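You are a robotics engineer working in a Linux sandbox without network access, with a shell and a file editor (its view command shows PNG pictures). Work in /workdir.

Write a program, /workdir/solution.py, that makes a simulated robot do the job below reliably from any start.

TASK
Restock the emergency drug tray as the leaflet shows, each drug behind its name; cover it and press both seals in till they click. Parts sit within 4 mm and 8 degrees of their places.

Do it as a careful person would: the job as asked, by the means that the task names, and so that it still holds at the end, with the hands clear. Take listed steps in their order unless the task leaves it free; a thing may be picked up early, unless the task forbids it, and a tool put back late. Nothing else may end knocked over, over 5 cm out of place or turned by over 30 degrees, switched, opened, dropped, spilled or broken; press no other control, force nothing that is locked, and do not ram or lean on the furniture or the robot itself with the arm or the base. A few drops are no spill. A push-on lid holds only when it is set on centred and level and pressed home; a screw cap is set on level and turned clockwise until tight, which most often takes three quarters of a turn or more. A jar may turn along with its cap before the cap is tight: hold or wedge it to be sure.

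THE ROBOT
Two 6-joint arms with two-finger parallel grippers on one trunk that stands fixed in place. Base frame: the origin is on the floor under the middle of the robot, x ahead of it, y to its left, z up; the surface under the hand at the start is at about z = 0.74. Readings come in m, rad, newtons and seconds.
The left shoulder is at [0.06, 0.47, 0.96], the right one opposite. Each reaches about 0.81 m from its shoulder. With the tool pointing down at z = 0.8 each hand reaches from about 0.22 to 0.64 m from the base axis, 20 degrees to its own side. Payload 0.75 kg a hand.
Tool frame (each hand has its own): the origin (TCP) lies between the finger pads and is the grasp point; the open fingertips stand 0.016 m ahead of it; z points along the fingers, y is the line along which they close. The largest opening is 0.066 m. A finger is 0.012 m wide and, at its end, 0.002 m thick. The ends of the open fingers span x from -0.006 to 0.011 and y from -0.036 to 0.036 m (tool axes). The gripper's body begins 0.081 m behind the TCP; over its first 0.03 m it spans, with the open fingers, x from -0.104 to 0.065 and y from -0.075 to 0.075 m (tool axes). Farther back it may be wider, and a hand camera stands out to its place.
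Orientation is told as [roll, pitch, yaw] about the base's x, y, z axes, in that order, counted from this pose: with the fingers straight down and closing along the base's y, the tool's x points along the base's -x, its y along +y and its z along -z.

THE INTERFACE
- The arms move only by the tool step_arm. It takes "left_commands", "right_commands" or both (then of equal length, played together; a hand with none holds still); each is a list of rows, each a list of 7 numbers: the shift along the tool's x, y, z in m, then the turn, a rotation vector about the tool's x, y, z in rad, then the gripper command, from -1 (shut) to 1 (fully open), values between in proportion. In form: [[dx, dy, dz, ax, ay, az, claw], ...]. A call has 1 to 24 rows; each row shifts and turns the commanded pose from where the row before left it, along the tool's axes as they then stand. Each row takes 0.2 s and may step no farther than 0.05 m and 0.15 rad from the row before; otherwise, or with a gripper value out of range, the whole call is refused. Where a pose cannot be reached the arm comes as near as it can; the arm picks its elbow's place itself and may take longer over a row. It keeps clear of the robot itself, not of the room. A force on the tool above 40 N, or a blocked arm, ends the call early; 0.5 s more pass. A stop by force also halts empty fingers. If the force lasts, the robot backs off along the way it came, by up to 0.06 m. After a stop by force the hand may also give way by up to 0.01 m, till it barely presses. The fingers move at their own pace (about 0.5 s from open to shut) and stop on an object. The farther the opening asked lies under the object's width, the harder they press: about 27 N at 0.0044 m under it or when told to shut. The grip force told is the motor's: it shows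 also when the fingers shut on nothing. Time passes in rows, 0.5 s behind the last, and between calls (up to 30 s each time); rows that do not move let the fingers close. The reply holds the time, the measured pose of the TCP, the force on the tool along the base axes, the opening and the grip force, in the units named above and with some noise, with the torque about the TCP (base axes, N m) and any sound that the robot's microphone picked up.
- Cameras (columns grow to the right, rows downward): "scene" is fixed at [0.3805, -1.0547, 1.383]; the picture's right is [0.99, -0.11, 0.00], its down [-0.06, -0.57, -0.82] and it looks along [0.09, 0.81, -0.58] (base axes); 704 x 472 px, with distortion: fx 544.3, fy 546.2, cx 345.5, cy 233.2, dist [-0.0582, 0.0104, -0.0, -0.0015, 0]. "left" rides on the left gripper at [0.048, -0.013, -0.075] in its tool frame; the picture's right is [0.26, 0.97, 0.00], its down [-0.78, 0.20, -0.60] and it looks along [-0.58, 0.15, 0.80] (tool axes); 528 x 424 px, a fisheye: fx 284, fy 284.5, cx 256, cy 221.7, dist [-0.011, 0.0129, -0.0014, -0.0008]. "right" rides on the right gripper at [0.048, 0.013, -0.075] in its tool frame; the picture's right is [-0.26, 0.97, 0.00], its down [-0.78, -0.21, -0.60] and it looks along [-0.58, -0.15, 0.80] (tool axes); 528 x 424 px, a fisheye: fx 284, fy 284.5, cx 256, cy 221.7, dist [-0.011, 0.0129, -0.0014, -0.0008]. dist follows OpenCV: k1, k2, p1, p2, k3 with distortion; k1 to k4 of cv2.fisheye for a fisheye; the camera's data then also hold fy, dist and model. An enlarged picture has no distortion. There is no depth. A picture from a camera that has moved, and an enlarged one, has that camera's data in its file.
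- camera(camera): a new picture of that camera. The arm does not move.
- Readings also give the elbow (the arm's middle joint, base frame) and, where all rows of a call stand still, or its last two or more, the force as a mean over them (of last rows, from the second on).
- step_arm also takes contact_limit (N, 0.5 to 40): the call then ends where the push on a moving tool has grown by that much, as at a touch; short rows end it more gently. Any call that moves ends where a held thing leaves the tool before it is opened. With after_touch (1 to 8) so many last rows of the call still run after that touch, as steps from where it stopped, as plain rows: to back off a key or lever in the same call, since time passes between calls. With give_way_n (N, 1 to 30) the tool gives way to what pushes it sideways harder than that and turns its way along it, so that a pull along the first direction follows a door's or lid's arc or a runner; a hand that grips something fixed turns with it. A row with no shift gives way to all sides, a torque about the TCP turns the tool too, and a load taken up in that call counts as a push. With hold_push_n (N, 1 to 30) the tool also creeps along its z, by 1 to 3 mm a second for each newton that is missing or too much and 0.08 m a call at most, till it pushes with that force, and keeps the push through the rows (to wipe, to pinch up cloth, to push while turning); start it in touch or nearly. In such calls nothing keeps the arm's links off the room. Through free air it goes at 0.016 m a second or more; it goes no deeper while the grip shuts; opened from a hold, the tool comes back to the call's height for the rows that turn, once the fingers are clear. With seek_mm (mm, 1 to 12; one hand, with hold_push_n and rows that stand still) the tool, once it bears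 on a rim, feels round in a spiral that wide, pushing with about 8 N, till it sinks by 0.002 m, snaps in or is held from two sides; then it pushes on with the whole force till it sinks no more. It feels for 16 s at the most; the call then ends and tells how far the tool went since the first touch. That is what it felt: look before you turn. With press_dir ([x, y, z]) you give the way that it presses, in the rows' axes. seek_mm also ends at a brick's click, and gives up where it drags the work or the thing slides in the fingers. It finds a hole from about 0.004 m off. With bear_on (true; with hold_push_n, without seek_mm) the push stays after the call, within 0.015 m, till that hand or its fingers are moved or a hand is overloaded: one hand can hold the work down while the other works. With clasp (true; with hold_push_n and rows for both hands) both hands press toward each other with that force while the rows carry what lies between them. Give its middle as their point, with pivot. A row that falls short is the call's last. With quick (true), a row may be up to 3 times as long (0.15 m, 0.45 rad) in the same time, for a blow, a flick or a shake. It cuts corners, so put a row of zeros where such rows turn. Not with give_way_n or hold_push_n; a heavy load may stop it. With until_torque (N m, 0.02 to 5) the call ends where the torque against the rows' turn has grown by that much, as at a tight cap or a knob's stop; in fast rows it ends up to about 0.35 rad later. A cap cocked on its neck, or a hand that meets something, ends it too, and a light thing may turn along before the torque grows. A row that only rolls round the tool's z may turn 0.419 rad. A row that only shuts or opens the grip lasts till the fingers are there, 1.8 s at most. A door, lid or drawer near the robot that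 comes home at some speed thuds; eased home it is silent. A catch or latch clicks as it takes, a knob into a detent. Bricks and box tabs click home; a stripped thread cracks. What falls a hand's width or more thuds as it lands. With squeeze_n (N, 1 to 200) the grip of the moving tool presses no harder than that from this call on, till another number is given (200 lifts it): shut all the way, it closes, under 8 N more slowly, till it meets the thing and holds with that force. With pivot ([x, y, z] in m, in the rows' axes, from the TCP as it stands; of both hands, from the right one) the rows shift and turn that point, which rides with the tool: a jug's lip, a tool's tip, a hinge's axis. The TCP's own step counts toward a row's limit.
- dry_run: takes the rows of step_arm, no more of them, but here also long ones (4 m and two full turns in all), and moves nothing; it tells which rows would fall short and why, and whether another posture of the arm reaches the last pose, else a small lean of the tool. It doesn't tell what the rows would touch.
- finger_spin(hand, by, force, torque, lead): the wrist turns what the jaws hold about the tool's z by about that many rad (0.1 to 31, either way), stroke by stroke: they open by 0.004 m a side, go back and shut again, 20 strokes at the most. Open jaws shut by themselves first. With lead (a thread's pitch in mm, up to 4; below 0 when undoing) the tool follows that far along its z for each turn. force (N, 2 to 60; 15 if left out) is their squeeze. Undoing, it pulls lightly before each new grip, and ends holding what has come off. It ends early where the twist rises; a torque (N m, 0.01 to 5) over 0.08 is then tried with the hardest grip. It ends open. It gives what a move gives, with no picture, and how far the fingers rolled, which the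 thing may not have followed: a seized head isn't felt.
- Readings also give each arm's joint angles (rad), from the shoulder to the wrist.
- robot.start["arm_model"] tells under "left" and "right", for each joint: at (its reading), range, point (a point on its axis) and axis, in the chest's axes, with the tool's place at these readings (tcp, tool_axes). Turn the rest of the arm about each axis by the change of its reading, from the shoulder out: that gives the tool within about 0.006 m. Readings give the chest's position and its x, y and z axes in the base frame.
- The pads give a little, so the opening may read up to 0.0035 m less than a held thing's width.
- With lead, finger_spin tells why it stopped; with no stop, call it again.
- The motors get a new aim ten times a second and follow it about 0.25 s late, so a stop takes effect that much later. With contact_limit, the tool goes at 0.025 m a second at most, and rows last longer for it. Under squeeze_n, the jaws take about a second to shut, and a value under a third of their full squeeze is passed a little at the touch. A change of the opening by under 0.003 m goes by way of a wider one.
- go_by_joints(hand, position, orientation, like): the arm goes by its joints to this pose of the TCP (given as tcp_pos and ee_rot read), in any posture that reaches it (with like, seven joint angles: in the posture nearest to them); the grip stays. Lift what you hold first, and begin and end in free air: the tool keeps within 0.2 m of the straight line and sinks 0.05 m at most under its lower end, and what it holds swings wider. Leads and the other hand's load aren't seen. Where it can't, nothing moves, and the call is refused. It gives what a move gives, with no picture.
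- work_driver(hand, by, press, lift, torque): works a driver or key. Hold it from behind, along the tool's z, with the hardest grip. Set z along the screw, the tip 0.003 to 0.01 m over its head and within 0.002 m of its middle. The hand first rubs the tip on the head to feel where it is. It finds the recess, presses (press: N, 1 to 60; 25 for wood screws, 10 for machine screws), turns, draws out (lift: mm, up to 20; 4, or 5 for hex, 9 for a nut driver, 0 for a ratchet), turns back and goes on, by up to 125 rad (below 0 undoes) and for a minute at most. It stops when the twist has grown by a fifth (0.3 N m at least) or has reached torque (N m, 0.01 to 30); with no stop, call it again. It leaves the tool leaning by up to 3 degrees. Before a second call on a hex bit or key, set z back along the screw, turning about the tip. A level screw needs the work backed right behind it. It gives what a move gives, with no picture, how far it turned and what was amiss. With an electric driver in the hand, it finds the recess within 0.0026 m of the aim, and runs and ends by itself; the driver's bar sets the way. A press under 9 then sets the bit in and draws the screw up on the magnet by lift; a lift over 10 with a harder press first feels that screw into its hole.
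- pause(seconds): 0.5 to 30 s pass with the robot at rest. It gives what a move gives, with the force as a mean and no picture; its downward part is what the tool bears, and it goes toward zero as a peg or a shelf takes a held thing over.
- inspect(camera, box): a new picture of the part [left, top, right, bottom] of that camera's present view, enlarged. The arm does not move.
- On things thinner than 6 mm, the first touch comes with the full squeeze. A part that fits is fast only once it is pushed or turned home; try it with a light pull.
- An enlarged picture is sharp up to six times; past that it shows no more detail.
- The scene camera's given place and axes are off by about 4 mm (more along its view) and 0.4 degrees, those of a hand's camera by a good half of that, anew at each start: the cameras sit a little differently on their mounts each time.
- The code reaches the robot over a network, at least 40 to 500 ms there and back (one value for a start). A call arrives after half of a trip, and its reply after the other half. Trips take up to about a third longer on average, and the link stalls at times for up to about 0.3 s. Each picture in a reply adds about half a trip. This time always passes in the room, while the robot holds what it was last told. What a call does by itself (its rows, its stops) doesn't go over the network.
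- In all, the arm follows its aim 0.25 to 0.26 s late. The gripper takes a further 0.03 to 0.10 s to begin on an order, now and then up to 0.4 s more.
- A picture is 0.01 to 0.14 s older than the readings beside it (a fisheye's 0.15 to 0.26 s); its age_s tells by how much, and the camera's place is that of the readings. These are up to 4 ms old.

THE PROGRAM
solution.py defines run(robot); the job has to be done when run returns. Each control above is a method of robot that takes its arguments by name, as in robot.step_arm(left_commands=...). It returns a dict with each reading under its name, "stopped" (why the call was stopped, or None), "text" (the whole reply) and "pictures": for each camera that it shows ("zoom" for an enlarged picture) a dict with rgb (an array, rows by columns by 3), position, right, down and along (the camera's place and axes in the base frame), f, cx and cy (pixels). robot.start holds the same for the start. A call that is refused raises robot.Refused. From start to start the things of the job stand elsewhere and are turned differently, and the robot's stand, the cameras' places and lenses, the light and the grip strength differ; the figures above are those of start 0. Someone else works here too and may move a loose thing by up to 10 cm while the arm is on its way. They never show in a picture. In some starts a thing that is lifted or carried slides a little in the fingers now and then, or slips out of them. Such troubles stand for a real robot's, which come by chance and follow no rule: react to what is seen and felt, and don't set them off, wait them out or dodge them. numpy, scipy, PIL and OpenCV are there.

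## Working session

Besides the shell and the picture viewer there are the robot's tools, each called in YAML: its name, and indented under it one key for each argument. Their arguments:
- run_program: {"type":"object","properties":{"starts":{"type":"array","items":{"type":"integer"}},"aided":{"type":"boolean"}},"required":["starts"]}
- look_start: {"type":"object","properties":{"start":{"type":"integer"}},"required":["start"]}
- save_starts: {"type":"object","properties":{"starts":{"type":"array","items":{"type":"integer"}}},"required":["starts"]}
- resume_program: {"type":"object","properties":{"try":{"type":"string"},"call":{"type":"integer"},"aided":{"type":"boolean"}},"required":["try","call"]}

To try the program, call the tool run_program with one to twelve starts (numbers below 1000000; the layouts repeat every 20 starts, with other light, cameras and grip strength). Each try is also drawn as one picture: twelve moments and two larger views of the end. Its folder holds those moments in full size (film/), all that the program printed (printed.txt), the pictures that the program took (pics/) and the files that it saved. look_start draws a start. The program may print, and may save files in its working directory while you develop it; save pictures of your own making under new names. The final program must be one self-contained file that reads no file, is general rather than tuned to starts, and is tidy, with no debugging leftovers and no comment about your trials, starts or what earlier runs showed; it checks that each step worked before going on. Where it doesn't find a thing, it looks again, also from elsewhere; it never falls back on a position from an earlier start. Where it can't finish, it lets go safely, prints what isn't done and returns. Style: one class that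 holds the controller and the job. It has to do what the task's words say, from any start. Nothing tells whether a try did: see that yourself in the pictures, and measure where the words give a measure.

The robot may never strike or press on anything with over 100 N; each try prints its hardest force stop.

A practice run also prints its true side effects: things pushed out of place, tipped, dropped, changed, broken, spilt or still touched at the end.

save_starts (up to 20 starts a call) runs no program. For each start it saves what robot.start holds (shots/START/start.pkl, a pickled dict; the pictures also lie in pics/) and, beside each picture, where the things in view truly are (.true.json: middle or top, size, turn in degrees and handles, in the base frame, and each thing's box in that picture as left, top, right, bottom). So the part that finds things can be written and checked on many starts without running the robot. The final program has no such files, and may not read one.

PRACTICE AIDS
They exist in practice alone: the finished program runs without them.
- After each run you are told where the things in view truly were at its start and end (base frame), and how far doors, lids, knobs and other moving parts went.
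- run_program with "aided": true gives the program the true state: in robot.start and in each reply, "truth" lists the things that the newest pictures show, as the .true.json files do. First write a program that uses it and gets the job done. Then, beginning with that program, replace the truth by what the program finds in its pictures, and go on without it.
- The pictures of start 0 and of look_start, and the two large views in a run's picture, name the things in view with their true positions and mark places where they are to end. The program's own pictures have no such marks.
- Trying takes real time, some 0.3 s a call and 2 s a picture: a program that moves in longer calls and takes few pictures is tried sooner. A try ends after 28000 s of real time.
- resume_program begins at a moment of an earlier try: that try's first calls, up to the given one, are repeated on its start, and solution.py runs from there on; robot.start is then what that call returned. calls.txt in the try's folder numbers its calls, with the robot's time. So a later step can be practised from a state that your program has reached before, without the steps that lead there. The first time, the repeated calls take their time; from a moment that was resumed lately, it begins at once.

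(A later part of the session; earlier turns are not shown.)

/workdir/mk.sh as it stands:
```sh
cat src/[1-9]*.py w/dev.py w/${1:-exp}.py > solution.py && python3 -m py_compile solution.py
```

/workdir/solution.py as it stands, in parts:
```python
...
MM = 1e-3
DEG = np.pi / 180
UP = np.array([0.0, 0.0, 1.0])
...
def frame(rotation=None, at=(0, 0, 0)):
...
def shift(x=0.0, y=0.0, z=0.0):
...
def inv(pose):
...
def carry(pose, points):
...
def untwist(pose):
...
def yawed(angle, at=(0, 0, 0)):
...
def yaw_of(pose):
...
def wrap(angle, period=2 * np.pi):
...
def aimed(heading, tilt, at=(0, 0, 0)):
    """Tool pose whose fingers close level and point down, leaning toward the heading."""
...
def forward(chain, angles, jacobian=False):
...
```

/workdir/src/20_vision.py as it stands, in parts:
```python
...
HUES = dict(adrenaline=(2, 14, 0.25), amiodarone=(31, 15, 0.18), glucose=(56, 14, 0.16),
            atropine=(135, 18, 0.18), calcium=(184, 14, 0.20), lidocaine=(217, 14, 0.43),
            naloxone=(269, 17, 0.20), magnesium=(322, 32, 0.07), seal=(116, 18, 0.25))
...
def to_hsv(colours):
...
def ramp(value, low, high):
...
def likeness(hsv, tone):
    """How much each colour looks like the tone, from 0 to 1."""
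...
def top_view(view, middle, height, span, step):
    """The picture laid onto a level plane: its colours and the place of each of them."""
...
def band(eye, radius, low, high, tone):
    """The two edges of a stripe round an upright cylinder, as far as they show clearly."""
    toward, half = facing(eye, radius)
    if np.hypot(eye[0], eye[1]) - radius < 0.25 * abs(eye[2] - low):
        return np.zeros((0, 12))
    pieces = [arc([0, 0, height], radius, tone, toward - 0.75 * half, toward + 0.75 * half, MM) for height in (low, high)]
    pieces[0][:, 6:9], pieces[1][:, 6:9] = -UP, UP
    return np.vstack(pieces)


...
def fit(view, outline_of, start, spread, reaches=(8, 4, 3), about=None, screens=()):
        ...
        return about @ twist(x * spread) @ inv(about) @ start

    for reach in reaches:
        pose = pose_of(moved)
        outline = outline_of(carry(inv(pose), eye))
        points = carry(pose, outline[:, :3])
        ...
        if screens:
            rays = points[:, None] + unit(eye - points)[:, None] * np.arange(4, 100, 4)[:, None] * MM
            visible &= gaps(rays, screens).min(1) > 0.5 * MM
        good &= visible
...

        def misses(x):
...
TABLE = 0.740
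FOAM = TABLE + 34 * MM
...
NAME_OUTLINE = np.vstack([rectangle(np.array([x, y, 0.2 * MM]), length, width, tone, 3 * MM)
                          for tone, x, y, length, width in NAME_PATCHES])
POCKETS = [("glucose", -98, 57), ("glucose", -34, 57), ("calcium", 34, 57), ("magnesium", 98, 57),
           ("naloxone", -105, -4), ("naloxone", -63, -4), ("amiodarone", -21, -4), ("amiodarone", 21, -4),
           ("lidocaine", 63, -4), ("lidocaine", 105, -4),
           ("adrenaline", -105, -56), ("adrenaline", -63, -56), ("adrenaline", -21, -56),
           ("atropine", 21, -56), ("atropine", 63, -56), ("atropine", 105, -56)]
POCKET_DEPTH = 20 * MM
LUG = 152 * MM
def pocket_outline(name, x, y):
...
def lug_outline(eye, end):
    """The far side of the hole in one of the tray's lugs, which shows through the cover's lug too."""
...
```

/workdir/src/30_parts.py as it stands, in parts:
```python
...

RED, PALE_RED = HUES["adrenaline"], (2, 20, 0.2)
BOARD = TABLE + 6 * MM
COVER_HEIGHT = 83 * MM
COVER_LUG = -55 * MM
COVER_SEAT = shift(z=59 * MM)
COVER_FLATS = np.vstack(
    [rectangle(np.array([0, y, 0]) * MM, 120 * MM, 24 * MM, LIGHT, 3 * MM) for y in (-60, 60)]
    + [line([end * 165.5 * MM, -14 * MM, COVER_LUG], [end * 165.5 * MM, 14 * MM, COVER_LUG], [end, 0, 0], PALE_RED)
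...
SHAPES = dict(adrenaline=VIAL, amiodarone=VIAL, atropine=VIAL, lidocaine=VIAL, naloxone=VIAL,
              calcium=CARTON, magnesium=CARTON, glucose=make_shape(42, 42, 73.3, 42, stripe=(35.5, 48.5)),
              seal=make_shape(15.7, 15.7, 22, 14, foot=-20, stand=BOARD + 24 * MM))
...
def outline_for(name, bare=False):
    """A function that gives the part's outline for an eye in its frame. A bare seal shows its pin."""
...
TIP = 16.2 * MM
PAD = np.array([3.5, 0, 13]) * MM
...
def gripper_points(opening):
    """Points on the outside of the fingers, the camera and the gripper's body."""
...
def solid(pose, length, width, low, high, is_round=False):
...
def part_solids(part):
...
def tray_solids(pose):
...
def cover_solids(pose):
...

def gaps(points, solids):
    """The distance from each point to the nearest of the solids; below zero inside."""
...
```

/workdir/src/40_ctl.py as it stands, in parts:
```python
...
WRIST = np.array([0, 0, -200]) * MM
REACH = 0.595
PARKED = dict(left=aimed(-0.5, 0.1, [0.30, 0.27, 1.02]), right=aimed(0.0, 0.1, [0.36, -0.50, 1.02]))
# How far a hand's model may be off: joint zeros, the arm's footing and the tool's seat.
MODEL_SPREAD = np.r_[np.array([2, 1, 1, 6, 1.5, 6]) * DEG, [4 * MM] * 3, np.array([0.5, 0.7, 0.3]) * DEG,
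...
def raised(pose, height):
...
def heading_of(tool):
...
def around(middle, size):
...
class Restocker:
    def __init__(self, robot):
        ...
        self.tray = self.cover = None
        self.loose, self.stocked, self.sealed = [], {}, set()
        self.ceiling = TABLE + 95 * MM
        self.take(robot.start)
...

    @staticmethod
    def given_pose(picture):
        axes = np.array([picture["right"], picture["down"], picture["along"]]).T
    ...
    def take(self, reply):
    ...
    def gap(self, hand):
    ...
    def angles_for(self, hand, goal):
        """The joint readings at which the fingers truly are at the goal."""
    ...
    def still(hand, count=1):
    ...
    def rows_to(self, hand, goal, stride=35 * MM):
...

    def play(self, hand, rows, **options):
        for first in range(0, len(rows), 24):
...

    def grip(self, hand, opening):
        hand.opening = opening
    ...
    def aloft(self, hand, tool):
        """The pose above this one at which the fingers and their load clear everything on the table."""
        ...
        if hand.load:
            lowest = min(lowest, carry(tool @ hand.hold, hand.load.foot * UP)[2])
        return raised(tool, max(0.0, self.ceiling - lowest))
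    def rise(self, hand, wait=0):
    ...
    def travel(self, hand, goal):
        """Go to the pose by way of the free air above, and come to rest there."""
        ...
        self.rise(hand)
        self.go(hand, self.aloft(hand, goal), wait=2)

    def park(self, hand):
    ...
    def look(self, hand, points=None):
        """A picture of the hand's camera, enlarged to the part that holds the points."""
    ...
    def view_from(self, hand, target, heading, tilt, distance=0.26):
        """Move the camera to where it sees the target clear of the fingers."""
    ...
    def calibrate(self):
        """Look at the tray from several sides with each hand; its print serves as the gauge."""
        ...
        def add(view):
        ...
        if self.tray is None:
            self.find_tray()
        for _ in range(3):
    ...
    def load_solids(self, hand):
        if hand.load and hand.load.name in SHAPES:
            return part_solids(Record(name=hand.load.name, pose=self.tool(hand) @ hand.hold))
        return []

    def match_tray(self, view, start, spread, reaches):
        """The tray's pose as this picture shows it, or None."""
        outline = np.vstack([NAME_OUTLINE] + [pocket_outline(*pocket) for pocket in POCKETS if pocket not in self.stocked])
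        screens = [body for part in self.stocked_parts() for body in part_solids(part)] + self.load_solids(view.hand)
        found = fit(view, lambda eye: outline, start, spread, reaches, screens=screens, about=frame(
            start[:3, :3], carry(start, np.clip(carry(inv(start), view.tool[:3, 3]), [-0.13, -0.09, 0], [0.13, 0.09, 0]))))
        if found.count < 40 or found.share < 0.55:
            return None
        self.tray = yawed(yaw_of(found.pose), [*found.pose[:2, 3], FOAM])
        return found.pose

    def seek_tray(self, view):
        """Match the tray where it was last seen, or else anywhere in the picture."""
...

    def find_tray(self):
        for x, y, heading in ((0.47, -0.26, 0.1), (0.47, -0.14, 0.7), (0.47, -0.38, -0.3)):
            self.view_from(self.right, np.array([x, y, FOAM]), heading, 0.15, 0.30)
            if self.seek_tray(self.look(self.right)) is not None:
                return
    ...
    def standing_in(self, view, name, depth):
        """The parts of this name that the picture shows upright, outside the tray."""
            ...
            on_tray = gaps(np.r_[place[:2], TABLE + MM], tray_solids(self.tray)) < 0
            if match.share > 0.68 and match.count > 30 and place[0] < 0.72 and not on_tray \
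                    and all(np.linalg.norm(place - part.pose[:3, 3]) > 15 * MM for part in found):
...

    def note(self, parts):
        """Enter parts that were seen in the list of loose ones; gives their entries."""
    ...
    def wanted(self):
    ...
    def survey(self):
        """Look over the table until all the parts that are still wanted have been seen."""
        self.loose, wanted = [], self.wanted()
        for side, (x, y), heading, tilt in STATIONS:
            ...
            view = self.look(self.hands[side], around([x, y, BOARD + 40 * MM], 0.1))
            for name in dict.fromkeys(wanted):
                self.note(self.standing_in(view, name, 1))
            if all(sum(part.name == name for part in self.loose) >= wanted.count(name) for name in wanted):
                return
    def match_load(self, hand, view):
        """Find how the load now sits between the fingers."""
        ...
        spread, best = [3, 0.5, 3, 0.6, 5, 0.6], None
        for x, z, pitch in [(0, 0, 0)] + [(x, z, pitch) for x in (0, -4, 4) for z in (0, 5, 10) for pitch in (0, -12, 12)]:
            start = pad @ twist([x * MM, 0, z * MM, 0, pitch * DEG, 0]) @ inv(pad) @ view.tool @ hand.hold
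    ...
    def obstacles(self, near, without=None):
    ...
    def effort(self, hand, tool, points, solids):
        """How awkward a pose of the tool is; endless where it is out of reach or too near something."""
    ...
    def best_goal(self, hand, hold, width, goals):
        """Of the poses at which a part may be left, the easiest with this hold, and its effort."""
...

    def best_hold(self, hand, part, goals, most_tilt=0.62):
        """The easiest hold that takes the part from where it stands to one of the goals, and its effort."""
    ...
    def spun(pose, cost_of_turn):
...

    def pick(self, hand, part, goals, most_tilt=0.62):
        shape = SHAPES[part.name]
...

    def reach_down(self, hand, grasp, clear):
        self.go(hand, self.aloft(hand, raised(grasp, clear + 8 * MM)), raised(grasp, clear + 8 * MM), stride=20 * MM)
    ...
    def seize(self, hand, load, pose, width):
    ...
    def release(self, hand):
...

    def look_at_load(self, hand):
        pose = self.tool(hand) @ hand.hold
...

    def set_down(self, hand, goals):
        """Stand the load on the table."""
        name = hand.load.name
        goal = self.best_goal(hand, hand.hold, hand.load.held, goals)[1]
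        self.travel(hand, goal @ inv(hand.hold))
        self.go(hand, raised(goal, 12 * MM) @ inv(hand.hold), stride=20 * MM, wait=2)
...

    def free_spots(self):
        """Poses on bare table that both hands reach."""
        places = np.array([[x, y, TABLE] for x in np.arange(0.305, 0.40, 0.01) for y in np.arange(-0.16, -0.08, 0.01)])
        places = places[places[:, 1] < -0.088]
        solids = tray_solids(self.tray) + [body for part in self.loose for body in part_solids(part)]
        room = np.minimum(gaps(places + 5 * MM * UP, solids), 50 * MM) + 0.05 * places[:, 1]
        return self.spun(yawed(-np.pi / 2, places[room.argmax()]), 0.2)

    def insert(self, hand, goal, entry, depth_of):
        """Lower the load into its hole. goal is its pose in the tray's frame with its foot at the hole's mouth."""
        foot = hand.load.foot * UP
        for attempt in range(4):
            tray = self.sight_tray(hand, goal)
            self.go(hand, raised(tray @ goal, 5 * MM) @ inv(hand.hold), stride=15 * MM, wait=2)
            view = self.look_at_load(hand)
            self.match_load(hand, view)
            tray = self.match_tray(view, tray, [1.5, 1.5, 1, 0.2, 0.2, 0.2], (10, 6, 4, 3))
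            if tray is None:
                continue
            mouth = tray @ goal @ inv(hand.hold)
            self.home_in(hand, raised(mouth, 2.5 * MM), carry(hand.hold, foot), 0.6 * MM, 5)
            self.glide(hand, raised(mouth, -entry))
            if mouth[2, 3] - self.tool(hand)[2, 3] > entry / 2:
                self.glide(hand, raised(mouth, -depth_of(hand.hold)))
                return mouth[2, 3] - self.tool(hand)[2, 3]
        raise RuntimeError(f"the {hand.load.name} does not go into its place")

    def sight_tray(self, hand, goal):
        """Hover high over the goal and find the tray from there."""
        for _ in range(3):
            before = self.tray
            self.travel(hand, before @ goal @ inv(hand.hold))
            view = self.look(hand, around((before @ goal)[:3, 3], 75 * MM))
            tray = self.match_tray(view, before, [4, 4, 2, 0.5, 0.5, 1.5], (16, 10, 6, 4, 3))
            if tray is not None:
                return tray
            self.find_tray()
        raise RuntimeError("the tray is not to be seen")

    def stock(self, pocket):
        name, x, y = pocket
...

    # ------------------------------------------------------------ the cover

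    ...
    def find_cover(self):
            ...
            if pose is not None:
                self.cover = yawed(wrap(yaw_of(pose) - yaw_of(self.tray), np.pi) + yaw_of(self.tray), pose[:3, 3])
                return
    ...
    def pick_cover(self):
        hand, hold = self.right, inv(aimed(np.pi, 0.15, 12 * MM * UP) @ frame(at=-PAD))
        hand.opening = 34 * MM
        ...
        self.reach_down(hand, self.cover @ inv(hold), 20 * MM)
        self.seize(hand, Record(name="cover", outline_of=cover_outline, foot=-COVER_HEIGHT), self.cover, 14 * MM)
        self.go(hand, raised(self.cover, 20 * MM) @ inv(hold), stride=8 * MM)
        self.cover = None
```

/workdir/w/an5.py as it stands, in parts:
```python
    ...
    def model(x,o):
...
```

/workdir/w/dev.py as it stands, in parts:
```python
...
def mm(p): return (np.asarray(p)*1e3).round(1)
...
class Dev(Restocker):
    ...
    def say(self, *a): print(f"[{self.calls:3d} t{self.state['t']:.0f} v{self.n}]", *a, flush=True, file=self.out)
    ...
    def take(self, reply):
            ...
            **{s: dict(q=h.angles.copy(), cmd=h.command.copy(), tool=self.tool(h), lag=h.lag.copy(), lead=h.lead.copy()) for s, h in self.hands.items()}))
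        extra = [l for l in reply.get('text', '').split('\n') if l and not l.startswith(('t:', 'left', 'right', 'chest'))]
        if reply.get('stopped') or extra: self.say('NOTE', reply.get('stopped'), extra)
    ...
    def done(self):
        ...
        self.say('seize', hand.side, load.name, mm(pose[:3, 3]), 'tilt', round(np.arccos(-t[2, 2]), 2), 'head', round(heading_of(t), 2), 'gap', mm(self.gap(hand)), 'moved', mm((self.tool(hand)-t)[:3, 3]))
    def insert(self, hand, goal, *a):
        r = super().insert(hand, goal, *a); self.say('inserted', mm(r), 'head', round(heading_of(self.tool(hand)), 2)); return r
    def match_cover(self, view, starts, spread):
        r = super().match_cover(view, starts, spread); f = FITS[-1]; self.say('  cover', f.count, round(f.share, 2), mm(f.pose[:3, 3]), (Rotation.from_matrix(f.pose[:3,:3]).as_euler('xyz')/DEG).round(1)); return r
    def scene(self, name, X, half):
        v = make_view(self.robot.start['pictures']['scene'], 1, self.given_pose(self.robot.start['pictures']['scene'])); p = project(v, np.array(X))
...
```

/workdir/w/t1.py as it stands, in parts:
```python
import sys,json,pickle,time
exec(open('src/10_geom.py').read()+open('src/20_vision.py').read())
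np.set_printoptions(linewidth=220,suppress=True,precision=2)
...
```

```bash
cd /workdir && cp src/40_ctl.py w/ctl_v2.py && python3 - <<'E'
p='src/20_vision.py'; s=open(p).read()
s=s.replace("radius < 0.25 * abs(eye[2] - low)","radius < 0.35 * abs(eye[2] - low)"); open(p,'w').write(s)
p='src/40_ctl.py'; s=open(p).read()
def sub(a,b,new):
    global s
    i=s.index(a); j=s.index(b,i) if b else len(s); s=s[:i]+new+s[j:]
s=s.replace("self.ceiling = TABLE + 95 * MM","self.relay = None\n        self.ceiling = TABLE + 102 * MM")
s=s.replace("self.loose, self.stocked, self.sealed = [], {}, set()","self.loose, self.stocked, self.covered, self.sealed = [], {}, False, set()")
s=s.replace("REACH = 0.595\n","REACH = 0.595\nSTIFFNESS = np.array([80, 80, 80, 20, 20, 20])\n")
sub("    def play(","    def grip(",'''    def leads(self, hand, angles, sense):
        """The lead of each joint for its sense of turning; raising the arm takes more when it is stretched."""
        stretch = np.linalg.norm((carry(forward(hand.chain, angles), 0.6 * WRIST) - hand.chain.points[1])[:2])
        backward = hand.lag[0] * [1, (stretch / 0.49) ** 2, 1, 1, 1, 1]
        return np.where(sense > 0, hand.lag[1], np.where(sense < 0, backward, hand.lead))

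    def anchor(self, hand):
        hand.command = forward(hand.chain, hand.angles + hand.lead)

    def play(self, hand, rows):
        for first in range(0, len(rows), 24):
            reply = self.take(self.robot.step_arm(**{hand.side + "_commands": rows[first:first + 24]}))
            if reply["stopped"]:
                hand.lead = hand.lag.mean(0)
            if reply["stopped"] or "out of reach" in reply["text"]:
                self.anchor(hand)
                break
        if hand.load and self.gap(hand) < 8 * MM:
            name, hand.load = hand.load.name, None
            raise RuntimeError(f"the {name} slipped out of the fingers")
        if reply["stopped"]:
            raise RuntimeError(f"the {hand.side} hand was stopped: {reply['stopped']}")
        return reply

    def go(self, hand, *goals, stride=35 * MM, wait=0):
        rows, angles, hand.parked = [], hand.angles, False
        for goal in goals:
            before, angles = angles, self.angles_for(hand, goal)
            turned = angles - before
            hand.lead = self.leads(hand, angles, np.sign(turned) * (np.abs(turned) > 0.002))
            command = forward(hand.chain, angles + hand.lead)
            if stride < 10 * MM:
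                rows += self.rows_to(hand, forward(hand.chain, before + hand.lead))
            if abs(turned[5]) > 2:
                halfway = forward(hand.chain, before + turned / 2)[:3, :3]
                rows += self.rows_to(hand, frame(halfway, (hand.command[:3, 3] + command[:3, 3]) / 2), stride)
            rows += self.rows_to(hand, command, stride)
        self.play(hand, rows + self.still(hand, wait))
        for joint in np.flatnonzero(np.abs(turned) > 0.03):
            hand.lag[int(turned[joint] > 0), joint] += 0.2 * np.clip(angles[joint] - hand.angles[joint], -0.01, 0.01)

    def glide(self, hand, goal, stride=6 * MM):
        """Go on the same way, with the same lead."""
        command = forward(hand.chain, self.angles_for(hand, goal) + hand.lead)
        return self.play(hand, self.rows_to(hand, command, stride))

    def bear_down(self, hand, force):
        """Push straight down from where the fingers are."""
        torques = forward(hand.chain, hand.angles + hand.model[:6], True)[1][:3].T @ (-force * UP)
        command = forward(hand.chain, hand.angles + hand.lead + torques / STIFFNESS)
        return self.play(hand, self.rows_to(hand, command, 10 * MM) + self.still(hand))

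    def home_in(self, hand, goal, point, tolerance, tries):
        """Bring a point of the tool onto its place from above, with every joint ready to go on straight down.

        The same slow approach is repeated, each time corrected by a part of what the one before missed.
        """
        angles = self.angles_for(hand, goal)
        onward = self.angles_for(hand, raised(goal, -10 * MM)) - angles
        sense = np.where(onward > 0, 1, -1)
        run_up = sense * np.maximum(np.abs(onward), 0.012)
        hand.lead = self.leads(hand, angles, sense)
        slack = sense * np.clip(sense * (hand.lead - self.leads(hand, angles, -sense)), 0.006, 0.03)
        for attempt in range(tries):
            end = angles + hand.lead
            rows = self.rows_to(hand, forward(hand.chain, end - run_up - slack)) + self.still(hand)
            for share in (1, 2 / 3, 1 / 3, 0):
                rows += self.rows_to(hand, forward(hand.chain, end - share * run_up))
            self.play(hand, rows)
            miss = carry(goal, point) - carry(self.tool(hand), point)
            if attempt and np.linalg.norm(miss) > 9 * MM:
                raise RuntimeError(f"something is in the {hand.side} hand's way")
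            if not attempt:
                hand.lag[(sense > 0) * 1, range(6)] += 0.3 * np.clip(angles - hand.angles, -0.01, 0.01)
            if np.linalg.norm(miss * [1, 1, 0.3]) < tolerance * (1 + 0.15 * attempt) or attempt == tries - 1:
                return
            hand.lead = hand.lead + (0.5 if attempt else 0.8) * (angles - hand.angles)

''')
s=s.replace("""            lowest = min(lowest, carry(tool @ hand.hold, hand.load.foot * UP)[2])""","""            lowest = min(lowest, carry(tool @ hand.hold, hand.load.foot * UP)[2] - hand.load.margin)""")
s=s.replace("""        self.go(hand, self.aloft(hand, goal), wait=2)
""","""        goal = self.aloft(hand, goal)
        for _ in range(3):
            self.go(hand, goal, wait=2)
            if np.abs(untwist(inv(goal) @ self.tool(hand)) * [1, 1, 1, 0.3, 0.3, 0.3]).max() < 15 * MM:
                return
            self.anchor(hand)
        raise RuntimeError(f"the {hand.side} hand does not get to {goal[:3, 3].round(2)}")
""")
sub("    def match_tray(","        screens =",'''    def match_tray(self, view, start, spread, reaches):
        """The tray's pose as this picture shows it, or None."""
        outline = np.vstack([NAME_OUTLINE] + [pocket_outline(*pocket) for pocket in POCKETS if pocket not in self.stocked]
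                            + [lug_outline(carry(inv(start), view.pose[:3, 3]), end) for end in {-1, 1} - self.sealed])
''')
s=s.replace("""        if found.count < 40 or found.share < 0.55:
            return None
        self.tray = yawed(yaw_of(found.pose), [*found.pose[:2, 3], FOAM])
""","""        if found.count < 40 or found.share < 0.55:
            return None
        self.tray = yawed(yaw_of(found.pose), [*found.pose[:2, 3], FOAM])
        if self.covered:
            self.cover = self.tray @ COVER_SEAT
""")
s=s.replace("""            return part_solids(Record(name=hand.load.name, pose=self.tool(hand) @ hand.hold))
        return []""","""            return part_solids(Record(name=hand.load.name, pose=self.tool(hand) @ hand.hold))
        if hand.load or self.covered:
            return cover_screens(self.tool(hand) @ hand.hold if hand.load else self.cover)
        return []""")
s=s.replace("match.share > 0.68 and match.count > 30","match.share > (0.7 if name == \"seal\" else 0.6) and match.count > 30")
s=s.replace("self.loose, wanted = [], self.wanted()","self.loose, self.relay, wanted = [], None, self.wanted()")
s=s.replace("""            for name in dict.fromkeys(wanted):
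                self.note(self.standing_in(view, name, 1))
""","""            self.note(view, 1)
""")
sub("    def note(","            known =",'''    def note(self, view, depth):
        """Enter the parts that the picture shows in the list of loose ones; gives their entries."""
        entries = []
        for part in (part for name in dict.fromkeys(self.wanted()) for part in self.standing_in(view, name, depth)):
''')
s=s.replace("for z in (0, 5, 10) for pitch","for z in (0, 5, 10, 15) for pitch")
sub("    def best_hold(","    @staticmethod\n    def spun",'''    def best_hold(self, hand, part, goals):
        """The easiest hold that takes the part from where it stands to one of the goals, and its effort."""
        shape, is_seal = SHAPES[part.name], part.name == "seal"
        points, solids = gripper_points(shape.length + 13 * MM), self.obstacles(part.pose, part) + tray_solids(self.tray)
        turns = np.arange(-180, 180, 10) * DEG if shape.is_round else [0.0]
        options = [(np.inf, None)]
        for tilt in np.arange(0.075, 0.95 if is_seal else 0.7, 0.075):
            holds = [inv(aimed(np.pi / 2 + turn, tilt, shape.grip * UP) @ frame(at=-PAD)) for turn in turns]
            costs = [self.effort(hand, part.pose @ inv(hold), points, solids) + 0.1 * turn ** 2 * (not is_seal)
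                     for hold, turn in zip(holds, turns)]
            if np.isfinite(min(costs)):
                hold = holds[np.argmin(costs)]
                cost = min(costs) + self.best_goal(hand, hold, shape.length, goals)[0] + 3 * (tilt - 0.25) ** 2
                options.append((cost, hold))
        return min(options, key=lambda entry: entry[0])

    def best_pick(self, name, goals):
        """The effort, hand and part with which one of this name is best taken to one of the goals."""
        return min(((self.best_hold(hand, part, goals)[0], hand, part) for hand in self.hands.values()
                    for part in self.loose if part.name == name), key=lambda entry: entry[0])

    def on_tray(self, goals):
        return [(extra, self.tray @ goal) for extra, goal in goals]

''')
sub("    def pick(","    def reach_down",'''    def fetch(self, name, goals):
        """Get a part into a hand that can leave it at one of the goals, by way of the table if need be."""
        for _ in range(3):
            if not any(part.name == name for part in self.loose):
                raise RuntimeError(f"no {name} is to be seen")
            cost, hand, part = self.best_pick(name, goals)
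            if cost < 1.8 or name == "seal":
                self.pick(hand, part, goals)
                return hand
            spots = self.free_spots()
            _, hand, part = self.best_pick(name, spots)
            self.pick(hand, part, spots)
            self.set_down(hand, spots)
        raise RuntimeError(f"no hand can take the {name} to its place")

    def pick(self, hand, part, goals):
        shape = SHAPES[part.name]
        hand.opening = shape.length + 13 * MM
        for _ in range(3):
            cost, hold = self.best_hold(hand, part, goals)
            if not np.isfinite(cost):
                raise RuntimeError(f"there is no way to take the {part.name}")
            self.travel(hand, part.pose @ inv(hold))
            view, before = self.look(hand, around(carry(part.pose, shape.height * UP), 55 * MM)), part.pose
            if not any(entry is part for entry in self.note(view, 2)):
                raise RuntimeError(f"the {part.name} is no longer where it was")
            if np.linalg.norm((part.pose - before)[:2, 3]) < 7 * MM:
                break
        grasp = part.pose @ inv(hold)
        self.reach_down(hand, grasp, shape.height - shape.grip + 8 * MM)
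        load = Record(name=part.name, outline_of=outline_for(part.name, True), foot=shape.foot, margin=0)
        self.seize(hand, load, part.pose, shape.length)
        self.loose = [other for other in self.loose if other is not part]
        self.go(hand, raised(self.tool(hand), 12 * MM - shape.foot), stride=7 * MM)

''')
sub("    def look_at_load(","    def set_down",'''    def look_at_load(self, hand, *points):
        pose = self.tool(hand) @ hand.hold
        size = 40 * MM if hand.load.name in SHAPES else 110 * MM
        return self.look(hand, np.vstack([around(carry(pose, hand.load.foot * UP), size),
                                          carry(self.tool(hand), [[0, 0, -30 * MM]]), *points]))

''')
sub("    def free_spots(","    # ------------------------------------------------------------ the cover",'''    def free_spots(self):
        """Poses on bare table that both hands reach."""
        middle = np.array([0.34, -0.11, TABLE])
        if self.relay is None:
            self.view_from(self.left, middle, -1.1, 0.45, 0.25)
            view = self.look(self.left, around(middle, 0.11))
            self.note(view, 1)
            colours, places = top_view(view, middle, TABLE, 0.12, 3 * MM)
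            bare = cv2.medianBlur((likeness(to_hsv(colours), BOARD_BLUE) < 0.5).astype(np.uint8), 3)
            self.relay = places, cv2.distanceTransform(bare, cv2.DIST_L2, 3) * 3 * MM
        places, room = self.relay
        solids = tray_solids(self.tray) + [body for part in self.loose for body in part_solids(part)]
        room = np.minimum(np.minimum(room + 15 * MM, gaps(places + 5 * MM * UP, solids)), 50 * MM)
        room = np.where(places[..., 0] > 0.303, room - 0.15 * np.linalg.norm(places - [0.3, -0.09, TABLE], axis=2), -1)
        return self.spun(yawed(-np.pi / 2, places.reshape(-1, 3)[room.argmax()]), 0.2)

    def insert(self, hand, goals, depth, entry, clear):
        """Lower the load into the tray until it is entry deep; gives the goal it goes to and the tool's pose there.

        The goals are poses in the tray's frame, and they lie depth below the mouth.
        """
        foot = hand.load.foot * UP
        for _ in range(5):
            goal = inv(self.tray) @ self.easiest(hand, self.on_tray(goals))
            self.travel(hand, self.tray @ goal @ inv(hand.hold))
            view = self.look_at_load(hand, around((self.tray @ goal)[:3, 3], 70 * MM))
            self.match_load(hand, view)
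            tray = self.match_tray(view, self.tray, [4, 4, 2, 0.5, 0.5, 1.5], (16, 10, 6, 4, 3))
            if tray is None:
                self.find_tray(hand)
                continue
            goal = inv(self.tray) @ self.easiest(hand, self.on_tray(goals))
            self.go(hand, self.aloft(hand, tray @ goal @ inv(hand.hold)),
                    raised(tray @ goal, depth + clear + 5 * MM) @ inv(hand.hold), stride=15 * MM, wait=2)
            view = self.look_at_load(hand)
            self.match_load(hand, view)
            closer = self.match_tray(view, tray, [1.5, 1.5, 1, 0.2, 0.2, 0.2], (10, 6, 4, 3))
            seat = (tray if closer is None else closer) @ goal @ inv(hand.hold)
            self.home_in(hand, raised(seat, depth + clear), carry(hand.hold, foot), 0.7 * MM, 5)
            self.glide(hand, raised(seat, depth - entry))
            if (self.tool(hand) - seat)[2, 3] < depth - entry + 3 * MM:
                return goal, seat
        raise RuntimeError(f"the {hand.load.name} does not go into its place")

    def easiest(self, hand, goals):
        cost, goal = self.best_goal(hand, hand.hold, hand.load.held, goals)
        if not np.isfinite(cost):
            raise RuntimeError(f"the {hand.load.name} cannot be put in its place as it is held")
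        return goal

    def stock(self, pocket):
        name, x, y = pocket
        slot = shift(x * MM, y * MM, -POCKET_DEPTH)
        goals = self.spun(slot, 0.15) if SHAPES[name].is_round else [(0.0, slot)]
        hand = self.fetch(name, self.on_tray(goals))
        goal, seat = self.insert(hand, goals, POCKET_DEPTH, 7 * MM, 2.5 * MM)
        self.glide(hand, raised(seat, -MM))
        self.release(hand)
        self.stocked[pocket] = goal
        self.rise(hand)

''')
s=s.replace("""    def find_tray(self):
        for x, y, heading in ((0.47, -0.26, 0.1), (0.47, -0.14, 0.7), (0.47, -0.38, -0.3)):
            self.view_from(self.right, np.array([x, y, FOAM]), heading, 0.15, 0.30)
            if self.seek_tray(self.look(self.right)) is not None:""","""    def find_tray(self):
        for x, y, heading in ((0.47, -0.26, 0.1), (0.47, -0.14, 0.7), (0.47, -0.38, -0.3)):
            self.view_from(self.right, np.array([x, y, FOAM]), heading, 0.15, 0.30)
            if self.seek_tray(self.look(self.right)) is not None:""").replace("self.find_tray(hand)","self.find_tray()")
s=s.replace("goal = self.best_goal(hand, hand.hold, hand.load.held, goals)[1]\n        self.travel","goal = self.easiest(hand, goals)\n        self.travel")
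s=s.replace("self.cover = yawed(wrap(yaw_of(pose) - yaw_of(self.tray), np.pi) + yaw_of(self.tray), pose[:3, 3])","self.cover = yawed(wrap(yaw_of(pose), np.pi), pose[:3, 3])")
s=s.replace("inv(aimed(np.pi, 0.15, 12 * MM * UP)","inv(aimed(0, 0.1, 12 * MM * UP)")
s=s.replace("""        self.seize(hand, Record(name="cover", outline_of=cover_outline, foot=-COVER_HEIGHT), self.cover, 14 * MM)
        self.go(hand, raised(self.cover, 20 * MM) @ inv(hold), stride=8 * MM)
        self.cover = None
""","""        load = Record(name="cover", outline_of=cover_outline, foot=-COVER_HEIGHT, margin=25 * MM)
        self.seize(hand, load, self.cover, 14 * MM)
        self.cover = None
        self.go(hand, raised(self.tool(hand), 25 * MM), stride=7 * MM)

    def put_cover(self):
        hand, skirt = self.right, COVER_HEIGHT - COVER_SEAT[2, 3]
        self.find_cover()
        self.pick_cover()
        _, seat = self.insert(hand, [(0.0, COVER_SEAT), (0.0, COVER_SEAT @ yawed(np.pi))], skirt, 10 * MM, 4 * MM)
        self.glide(hand, raised(seat, -8 * MM))
        self.release(hand)
        self.covered, self.cover, self.ceiling = True, self.tray @ COVER_SEAT, FOAM + 105 * MM
        self.rise(hand)

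    # ------------------------------------------------------------ the seals

    def put_seal(self, end):
        goals = self.spun(shift(end * LUG, 0, SEAL_SEAT + 8 * MM), 0)
        hand = self.fetch("seal", self.on_tray(goals))
        goal, seat = self.insert(hand, goals, 12 * MM, 10 * MM, 2.5 * MM)
        self.glide(hand, raised(seat, -2 * MM))
        self.release(hand)
        self.rise(hand)

    def press_seal(self, end):
        top = SEAL_SEAT + SHAPES["seal"].height
        points, solids = gripper_points(0), cover_solids(self.cover)

        def pressing(place, heading, tilt):
            return aimed(heading, tilt, place) @ shift(-(4 + 4 * ramp(tilt, 0, 0.05)) * MM, 0, -TIP)

        place = carry(self.tray, [end * (LUG + MM), 0, top])
        cost, hand, tool = min(((self.effort(hand, tool, points, solids) + 8 * tilt, hand, tool)
                                for hand in self.hands.values() for tilt in np.arange(0, 0.9, 0.05)
                                for tool in (pressing(place, heading, tilt) for heading in np.arange(-180, 180, 10) * DEG)),
                               key=lambda entry: entry[0])
        hand.opening = 0
        self.travel(hand, tool)
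        self.look(hand, around(place, 40 * MM))
        self.reach_down(hand, raised(tool, 4 * MM), 20 * MM)
        for force in (5, 10, 15, 20, 25, 30):
            if "click" in self.bear_down(hand, force)["text"]:
                break
        self.go(hand, raised(tool, 20 * MM), stride=9 * MM)
        self.rise(hand, 2)
        self.look(hand, around(place, 40 * MM))
        self.sealed.add(end)
""")
open(p,'w').write(s)
p='src/30_parts.py'; s=open(p).read()
s=s.replace("COVER_SEAT = shift(z=59 * MM)\n","COVER_SEAT = shift(z=59 * MM)\nSEAL_SEAT = COVER_SEAT[2, 3] + COVER_LUG\n").replace("RED, PALE_RED = HUES[\"adrenaline\"], (2, 20, 0.2)","RED, PALE_RED, BOARD_BLUE = HUES[\"adrenaline\"], (2, 20, 0.2), (208, 22, 0.2)")
s=s.replace('''def gaps(''','''def cover_screens(pose):
    """The parts of the cover that cannot be seen through."""
    labels = [solid(pose @ shift(y=side * 60 * MM), 120 * MM, 24 * MM, -2 * MM, 2 * MM) for side in (-1, 1)]
    return labels + [solid(pose, 80 * MM, 14 * MM, 0, 26 * MM)]


def gaps(''')
open(p,'w').write(s)
p='src/20_vision.py'; s=open(p).read()
s=s.replace("np.arange(4, 100, 4)","np.arange(4, 130, 4)"); open(p,'w').write(s)
p='w/dev.py'; s=open(p).read()
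s=s.replace("not l.startswith(('t:', 'left', 'right', 'chest'))","not l.startswith(('t:', 'left_', 'right_', 'chest', 'left joints allow', 'right joints allow'))")
s=s.replace("""    def insert(self, hand, goal, *a):
        r = super().insert(hand, goal, *a); self.say('inserted', mm(r), 'head', round(heading_of(self.tool(hand)), 2)); return r
""","""    def insert(self, hand, goal, *a):
        r = super().insert(hand, goal, *a); self.say('inserted', hand.load.name, 'head', round(heading_of(self.tool(hand)), 2)); return r
    def bear_down(self, hand, force):
        t = self.tool(hand); r = super().bear_down(hand, force); self.say('  bear', force, 'moved', mm((self.tool(hand)-t)[:3, 3]), 'at', mm(carry(inv(self.tray) @ self.tool(hand), [.006, 0, TIP])), 'F', self.state[hand.side+'_contact_force']); return r
""")
open(p,'w').write(s)
E
cat > w/exp3.py <<'E'
def run(robot):
    d = Dev(robot); R = d.right
    try:
        d.calibrate(); d.survey()
        for p in (POCKETS[0], POCKETS[7]): d.stock(p)
        d.put_cover(); d.scene('s1', d.tray[:3, 3], 90)
        d.survey()
        for end in (-1, 1):
            d.put_seal(end); d.scene(f'a{end}', carry(d.tray, [end*LUG, 0, .02]), 30); d.press_seal(end); d.scene(f'b{end}', carry(d.tray, [end*LUG, 0, .02]), 30)
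    except Exception: traceback.print_exc(file=d.out)
    finally: d.done()
E
sh mk.sh exp3
cat > w/plan.py <<'E'
exec(open('solution.py').read())
import json
class Rb: pass
for s in range(20):
    r=Rb(); r.start=pickle.load(open(f'shots/{s}/start.pkl','rb')); d=Restocker(r)
    T=json.load(open(__import__('glob').glob(f'shots/{s}/pics/*scene.true.json')[0])); T=T if isinstance(T,list) else T.get('things',T)
    t=[x for x in T if 'tray' in x['name']][0]
    d.tray=yawed([v for k,v in t.items() if 'turn' in k][0]*DEG,[*t['middle'][:2],FOAM]); d.cover=d.tray@COVER_SEAT; d.covered=True; d.ceiling=FOAM+.105
    d.loose=[Record(name='seal',pose=yawed(-np.pi/2,[x,-.023,.769])) for x in (.5,.568)]; o=f'{s} {mm(d.tray[:2,3])} {yaw_of(d.tray)/DEG:.0f}'
    for end in (-1,1):
        g=d.on_tray(d.spun(shift(end*LUG,0,SEAL_SEAT+8*MM),0)); c,h,p=d.best_pick('seal',g)
        if np.isfinite(c):
            hold=d.best_hold(h,p,g)[1]; G=d.best_goal(h,hold,.016,g)[1]@inv(hold); o+=f' | {h.side} c{c:.2f} x{p.pose[0,3]} tilt{np.arccos(-G[2,2]):.2f} head{heading_of(G)/DEG:.0f} q{d.angles_for(h,G).round(1)}'; d.loose=[q for q in d.loose if q is not p]
        else: o+=' | none'
    print(o)
E
python3 w/plan.py; rm -f out.txt
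```

```text
Traceback (most recent call last):
  File "/workdir/w/plan.py", line 8, in <module>
    d.tray=yawed([v for k,v in t.items() if 'turn' in k][0]*DEG,[*t['middle'][:2],FOAM]); d.cover=d.tray@COVER_SEAT; d.covered=True; d.ceiling=FOAM+.105
                 ~~~~~~~~~~~~~~~~~~~~~~~~~~~~~~~~~~~~~~~^^^
IndexError: list index out of range
```

```bash
cd /workdir && python3 -c "
import json,glob
T=json.load(open(glob.glob('shots/0/pics/*scene.true.json')[0])); print(str(T)[:500])"
```

```text
{'time_s': 0.0, 'things': [{'name': 'emergency drug tray', 'centre': [0.503, -0.254, 0.757], 'size': [0.332, 0.196, 0.034], 'yaw': -98.0, 'tilt': 0, 'foot_top_z': [0.74, 0.774], 'box': [307, 202, 423, 324]}, {'name': 'adrenaline vial', 'centre': [0.383, -0.026, 0.772], 'size': [0.024, 0.024, 0.052], 'yaw': -115.0, 'tilt': 0, 'foot_top_z': [0.746, 0.798], 'box': [291, 178, 303, 201]}, {'name': 'adrenaline vial', 'centre': [0.328, 0.028, 0.772], 'size': [0.024, 0.024, 0.052], 'yaw': -78.0, 'tilt':
```

```bash
cd /workdir && sed -i "s/\[v for k,v in t.items() if 'turn' in k\]\[0\]/t['yaw']/; s/t\['middle'\]/t['centre']/" w/plan.py && time python3 w/plan.py; rm -f out.txt
```

```text
0 [ 503. -254.] -98 | left c1.88 x0.5 tilt0.90 head-68 q[ 0.8  1.1  0.7  0.7  0.5 -0.9] | right c1.26 x0.568 tilt0.67 head82 q[-0.2  0.5  1.9  0.9  1.  -2.2]
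1 [ 475. -274.] -87 | right c0.74 x0.5 tilt0.38 head-77 q[ 0.8  1.   0.8 -0.3  1.5  2.2] | right c0.94 x0.568 tilt0.60 head93 q[-0.2  0.6  1.7  0.7  1.1 -2.2]
2 [ 499. -261.] -90 | left c1.45 x0.5 tilt0.75 head-60 q[ 0.9  1.1  0.7  0.2  0.6 -0.3] | right c1.05 x0.568 tilt0.60 head90 q[-0.1  0.6  1.7  0.7  1.1 -2.1]
3 [ 459. -256.] -94 | left c1.13 x0.5 tilt0.67 head-74 q[ 0.9  1.1  0.7  0.4  0.7 -0.6] | right c1.18 x0.568 tilt0.60 head86 q[-0.1  0.5  2.   0.8  0.9 -2.2]
4 [ 479. -244.] -88 | left c0.95 x0.5 tilt0.67 head-68 q[ 0.9  1.   0.9  0.3  0.6 -0.5] | right c1.31 x0.568 tilt0.67 head92 q[-0.1  0.6  1.7  0.8  1.1 -2.2]
5 [ 447. -264.] -76 | right c0.45 x0.5 tilt0.38 head-76 q[ 0.9  0.8  1.1 -0.3  1.4  2.3] | right c0.84 x0.568 tilt0.52 head104 q[-0.1  0.6  1.7  0.5  1.1 -2.2]
6 [ 460. -252.] -90 | left c0.93 x0.5 tilt0.67 head-70 q[ 0.9  1.   0.9  0.3  0.6 -0.5] | right c1.24 x0.568 tilt0.67 head90 q[-0.2  0.5  1.9  0.8  1.  -2.3]
7 [ 464. -252.] -88 | left c0.90 x0.5 tilt0.67 head-68 q[ 0.9  1.   0.9  0.3  0.6 -0.5] | right c1.24 x0.568 tilt0.67 head92 q[-0.2  0.6  1.8  0.8  1.1 -2.2]
8 [ 452. -270.] -92 | right c0.78 x0.5 tilt0.38 head-82 q[ 0.8  1.   0.8 -0.3  1.6  2.3] | right c0.93 x0.568 tilt0.53 head88 q[-0.1  0.4  1.9  0.7  0.9 -2.1]
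9 [ 453. -245.] -92 | left c0.86 x0.5 tilt0.67 head-72 q[ 0.9  1.   0.9  0.4  0.6 -0.6] | right c1.29 x0.568 tilt0.67 head88 q[-0.1  0.5  1.9  0.8  1.  -2.3]
10 [ 487. -281.] -88 | right c0.91 x0.5 tilt0.45 head-68 q[ 0.8  1.   0.8 -0.4  1.5  2.1] | right c0.83 x0.568 tilt0.60 head92 q[-0.2  0.6  1.7  0.7  1.1 -2.2]
11 [ 502. -246.] -89 | left c1.24 x0.5 tilt0.75 head-69 q[ 0.8  1.1  0.8  0.4  0.6 -0.6] | right c1.27 x0.568 tilt0.68 head91 q[-0.1  0.6  1.7  0.8  1.1 -2.2]
12 [ 472. -243.] -90 | left c0.94 x0.5 tilt0.67 head-70 q[ 0.9  1.   0.9  0.4  0.6 -0.6] | right c1.33 x0.568 tilt0.67 head90 q[-0.1  0.6  1.8  0.8  1.  -2.2]
13 [ 463. -279.] -87 | right c0.57 x0.5 tilt0.38 head-77 q[ 0.8  0.9  1.  -0.3  1.5  2.2] | right c0.86 x0.568 tilt0.60 head93 q[-0.2  0.5  1.8  0.7  1.1 -2.2]
14 [ 503. -275.] -90 | right c1.59 x0.5 tilt0.67 head-50 q[ 0.9  1.   0.9 -0.7  1.4  1.9] | right c0.88 x0.568 tilt0.60 head90 q[-0.2  0.6  1.7  0.7  1.1 -2.1]
15 [ 442. -251.] -90 | left c0.79 x0.5 tilt0.60 head-70 q[ 0.9  1.   0.9  0.3  0.7 -0.4] | right c1.24 x0.568 tilt0.67 head90 q[-0.2  0.5  2.   0.8  1.  -2.3]
16 [ 483. -240.] -87 | left c0.90 x0.5 tilt0.67 head-67 q[ 0.9  1.   0.9  0.3  0.6 -0.5] | right c1.44 x0.568 tilt0.67 head93 q[-0.1  0.6  1.7  0.8  1.1 -2.2]
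17 [ 502. -243.] -95 | left c1.47 x0.5 tilt0.75 head-65 q[ 0.8  1.1  0.7  0.4  0.6 -0.5] | right c1.53 x0.568 tilt0.68 head85 q[-0.1  0.6  1.8  0.8  1.  -2.2]
18 [ 480. -244.] -91 | left c1.07 x0.5 tilt0.68 head-71 q[ 0.9  1.1  0.8  0.4  0.7 -0.6] | right c1.31 x0.568 tilt0.68 head89 q[-0.1  0.6  1.8  0.8  1.  -2.2]
19 [ 467. -269.] -89 | right c0.81 x0.5 tilt0.38 head-79 q[ 0.8  1.   0.8 -0.3  1.6  2.2] | right c0.99 x0.568 tilt0.60 head91 q[-0.2  0.5  1.8  0.7  1.  -2.2]
real	0m37.428s
user	0m36.396s
sys	0m0.171s
```

run_program:
  starts: [0,1]

```text
start 0: the program ran to its end; ended at 185 s after 112 calls; force stops 0; side effects: crash cover is still touched; crash seal1 is still touched; picture: runs/012_start0/film.png
truly, at the start (base frame, m): emergency drug tray middle [0.503, -0.254, 0.757], turned -98.0 degrees; adrenaline vial middle [0.383, -0.026, 0.772], turned -115.0 degrees; adrenaline vial middle [0.328, 0.028, 0.772], turned -78.0 degrees; adrenaline vial middle [0.438, 0.082, 0.772], turned -91.0 degrees; atropine vial middle [0.383, 0.136, 0.772], turned -104.0 degrees; atropine vial middle [0.438, -0.026, 0.772], turned -67.0 degrees; atropine vial middle [0.328, 0.136, 0.772], turned -80.0 degrees; naloxone vial middle [0.383, 0.082, 0.772], turned -93.0 degrees; naloxone vial middle [0.438, 0.028, 0.772], turned -106.0 degrees; amiodarone vial middle [0.328, -0.026, 0.772], turned -69.0 degrees; amiodarone vial middle [0.438, 0.136, 0.772], turned -82.0 degrees; lidocaine vial middle [0.328, 0.082, 0.772], turned -95.0 degrees; lidocaine vial middle [0.383, 0.028, 0.772], turned -108.0 degrees; glucose vial middle [0.503, 0.127, 0.782], turned -98.0 degrees; calcium carton middle [0.573, 0.125, 0.779], turned -85.0 degrees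; glucose vial middle [0.503, 0.052, 0.782], turned -78.0 degrees
truly, at the end (base frame, m): emergency drug tray middle [0.503, -0.254, 0.757], turned -98.0 degrees; adrenaline vial middle [0.383, -0.026, 0.772], turned -115.0 degrees; adrenaline vial middle [0.328, 0.028, 0.772], turned -78.0 degrees; adrenaline vial middle [0.438, 0.082, 0.772], turned -91.0 degrees; atropine vial middle [0.383, 0.136, 0.772], turned -104.0 degrees; atropine vial middle [0.438, -0.026, 0.772], turned -67.0 degrees; atropine vial middle [0.328, 0.136, 0.772], turned -80.0 degrees; naloxone vial middle [0.383, 0.082, 0.772], turned -93.0 degrees; naloxone vial middle [0.438, 0.028, 0.772], turned -106.0 degrees; amiodarone vial middle [0.496, -0.273, 0.78], turned -76.0 degrees; amiodarone vial middle [0.438, 0.136, 0.772], turned -82.0 degrees; lidocaine vial middle [0.328, 0.082, 0.772], turned -95.0 degrees; lidocaine vial middle [0.383, 0.028, 0.772], turned -108.0 degrees; glucose vial middle [0.503, 0.127, 0.782], turned -98.0 degrees; calcium carton middle [0.573, 0.125, 0.779], turned -85.0 degrees; glucose vial middle [0.573, -0.163, 0.79], turned -85.0 degrees

start 1: the program ran to its end; ended at 190 s after 109 calls; force stops 0; side effects: crash seal0 is still touched; crash seal0 does not stay where it was left; picture: runs/012_start1/film.png
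truly, at the start (base frame, m): emergency drug tray middle [0.475, -0.274, 0.757], turned -87.0 degrees; adrenaline vial middle [0.383, -0.026, 0.772], turned -115.0 degrees; adrenaline vial middle [0.328, 0.028, 0.772], turned -78.0 degrees; adrenaline vial middle [0.438, 0.082, 0.772], turned -91.0 degrees; atropine vial middle [0.383, 0.136, 0.772], turned -104.0 degrees; atropine vial middle [0.438, -0.026, 0.772], turned -67.0 degrees; atropine vial middle [0.328, 0.136, 0.772], turned -80.0 degrees; naloxone vial middle [0.383, 0.082, 0.772], turned -93.0 degrees; naloxone vial middle [0.438, 0.028, 0.772], turned -106.0 degrees; amiodarone vial middle [0.328, -0.026, 0.772], turned -69.0 degrees; amiodarone vial middle [0.438, 0.136, 0.772], turned -82.0 degrees; lidocaine vial middle [0.328, 0.082, 0.772], turned -95.0 degrees; lidocaine vial middle [0.383, 0.028, 0.772], turned -108.0 degrees; glucose vial middle [0.503, 0.127, 0.782], turned -98.0 degrees; calcium carton middle [0.573, 0.125, 0.779], turned -85.0 degrees; glucose vial middle [0.503, 0.052, 0.782], turned -78.0 degrees
truly, at the end (base frame, m): emergency drug tray middle [0.473, -0.272, 0.757], turned -88.0 degrees; adrenaline vial middle [0.381, -0.027, 0.772], turned -115.0 degrees; adrenaline vial middle [0.326, 0.027, 0.772], turned -78.0 degrees; adrenaline vial middle [0.436, 0.08, 0.772], turned -91.0 degrees; atropine vial middle [0.382, 0.135, 0.772], turned -104.0 degrees; atropine vial middle [0.436, -0.028, 0.772], turned -67.0 degrees; atropine vial middle [0.327, 0.135, 0.772], turned -80.0 degrees; naloxone vial middle [0.381, 0.081, 0.772], turned -93.0 degrees; naloxone vial middle [0.436, 0.026, 0.772], turned -106.0 degrees; amiodarone vial middle [0.47, -0.293,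 0.78], turned -67.0 degrees; amiodarone vial middle [0.437, 0.134, 0.772], turned -82.0 degrees; lidocaine vial middle [0.326, 0.081, 0.772], turned -95.0 degrees; lidocaine vial middle [0.381, 0.027, 0.772], turned -108.0 degrees; glucose vial middle [0.502, 0.125, 0.782], turned -98.0 degrees; calcium carton middle [0.572, 0.123, 0.779], turned -85.0 degrees; glucose vial middle [0.526, -0.173, 0.791], turned -72.0 degrees
```

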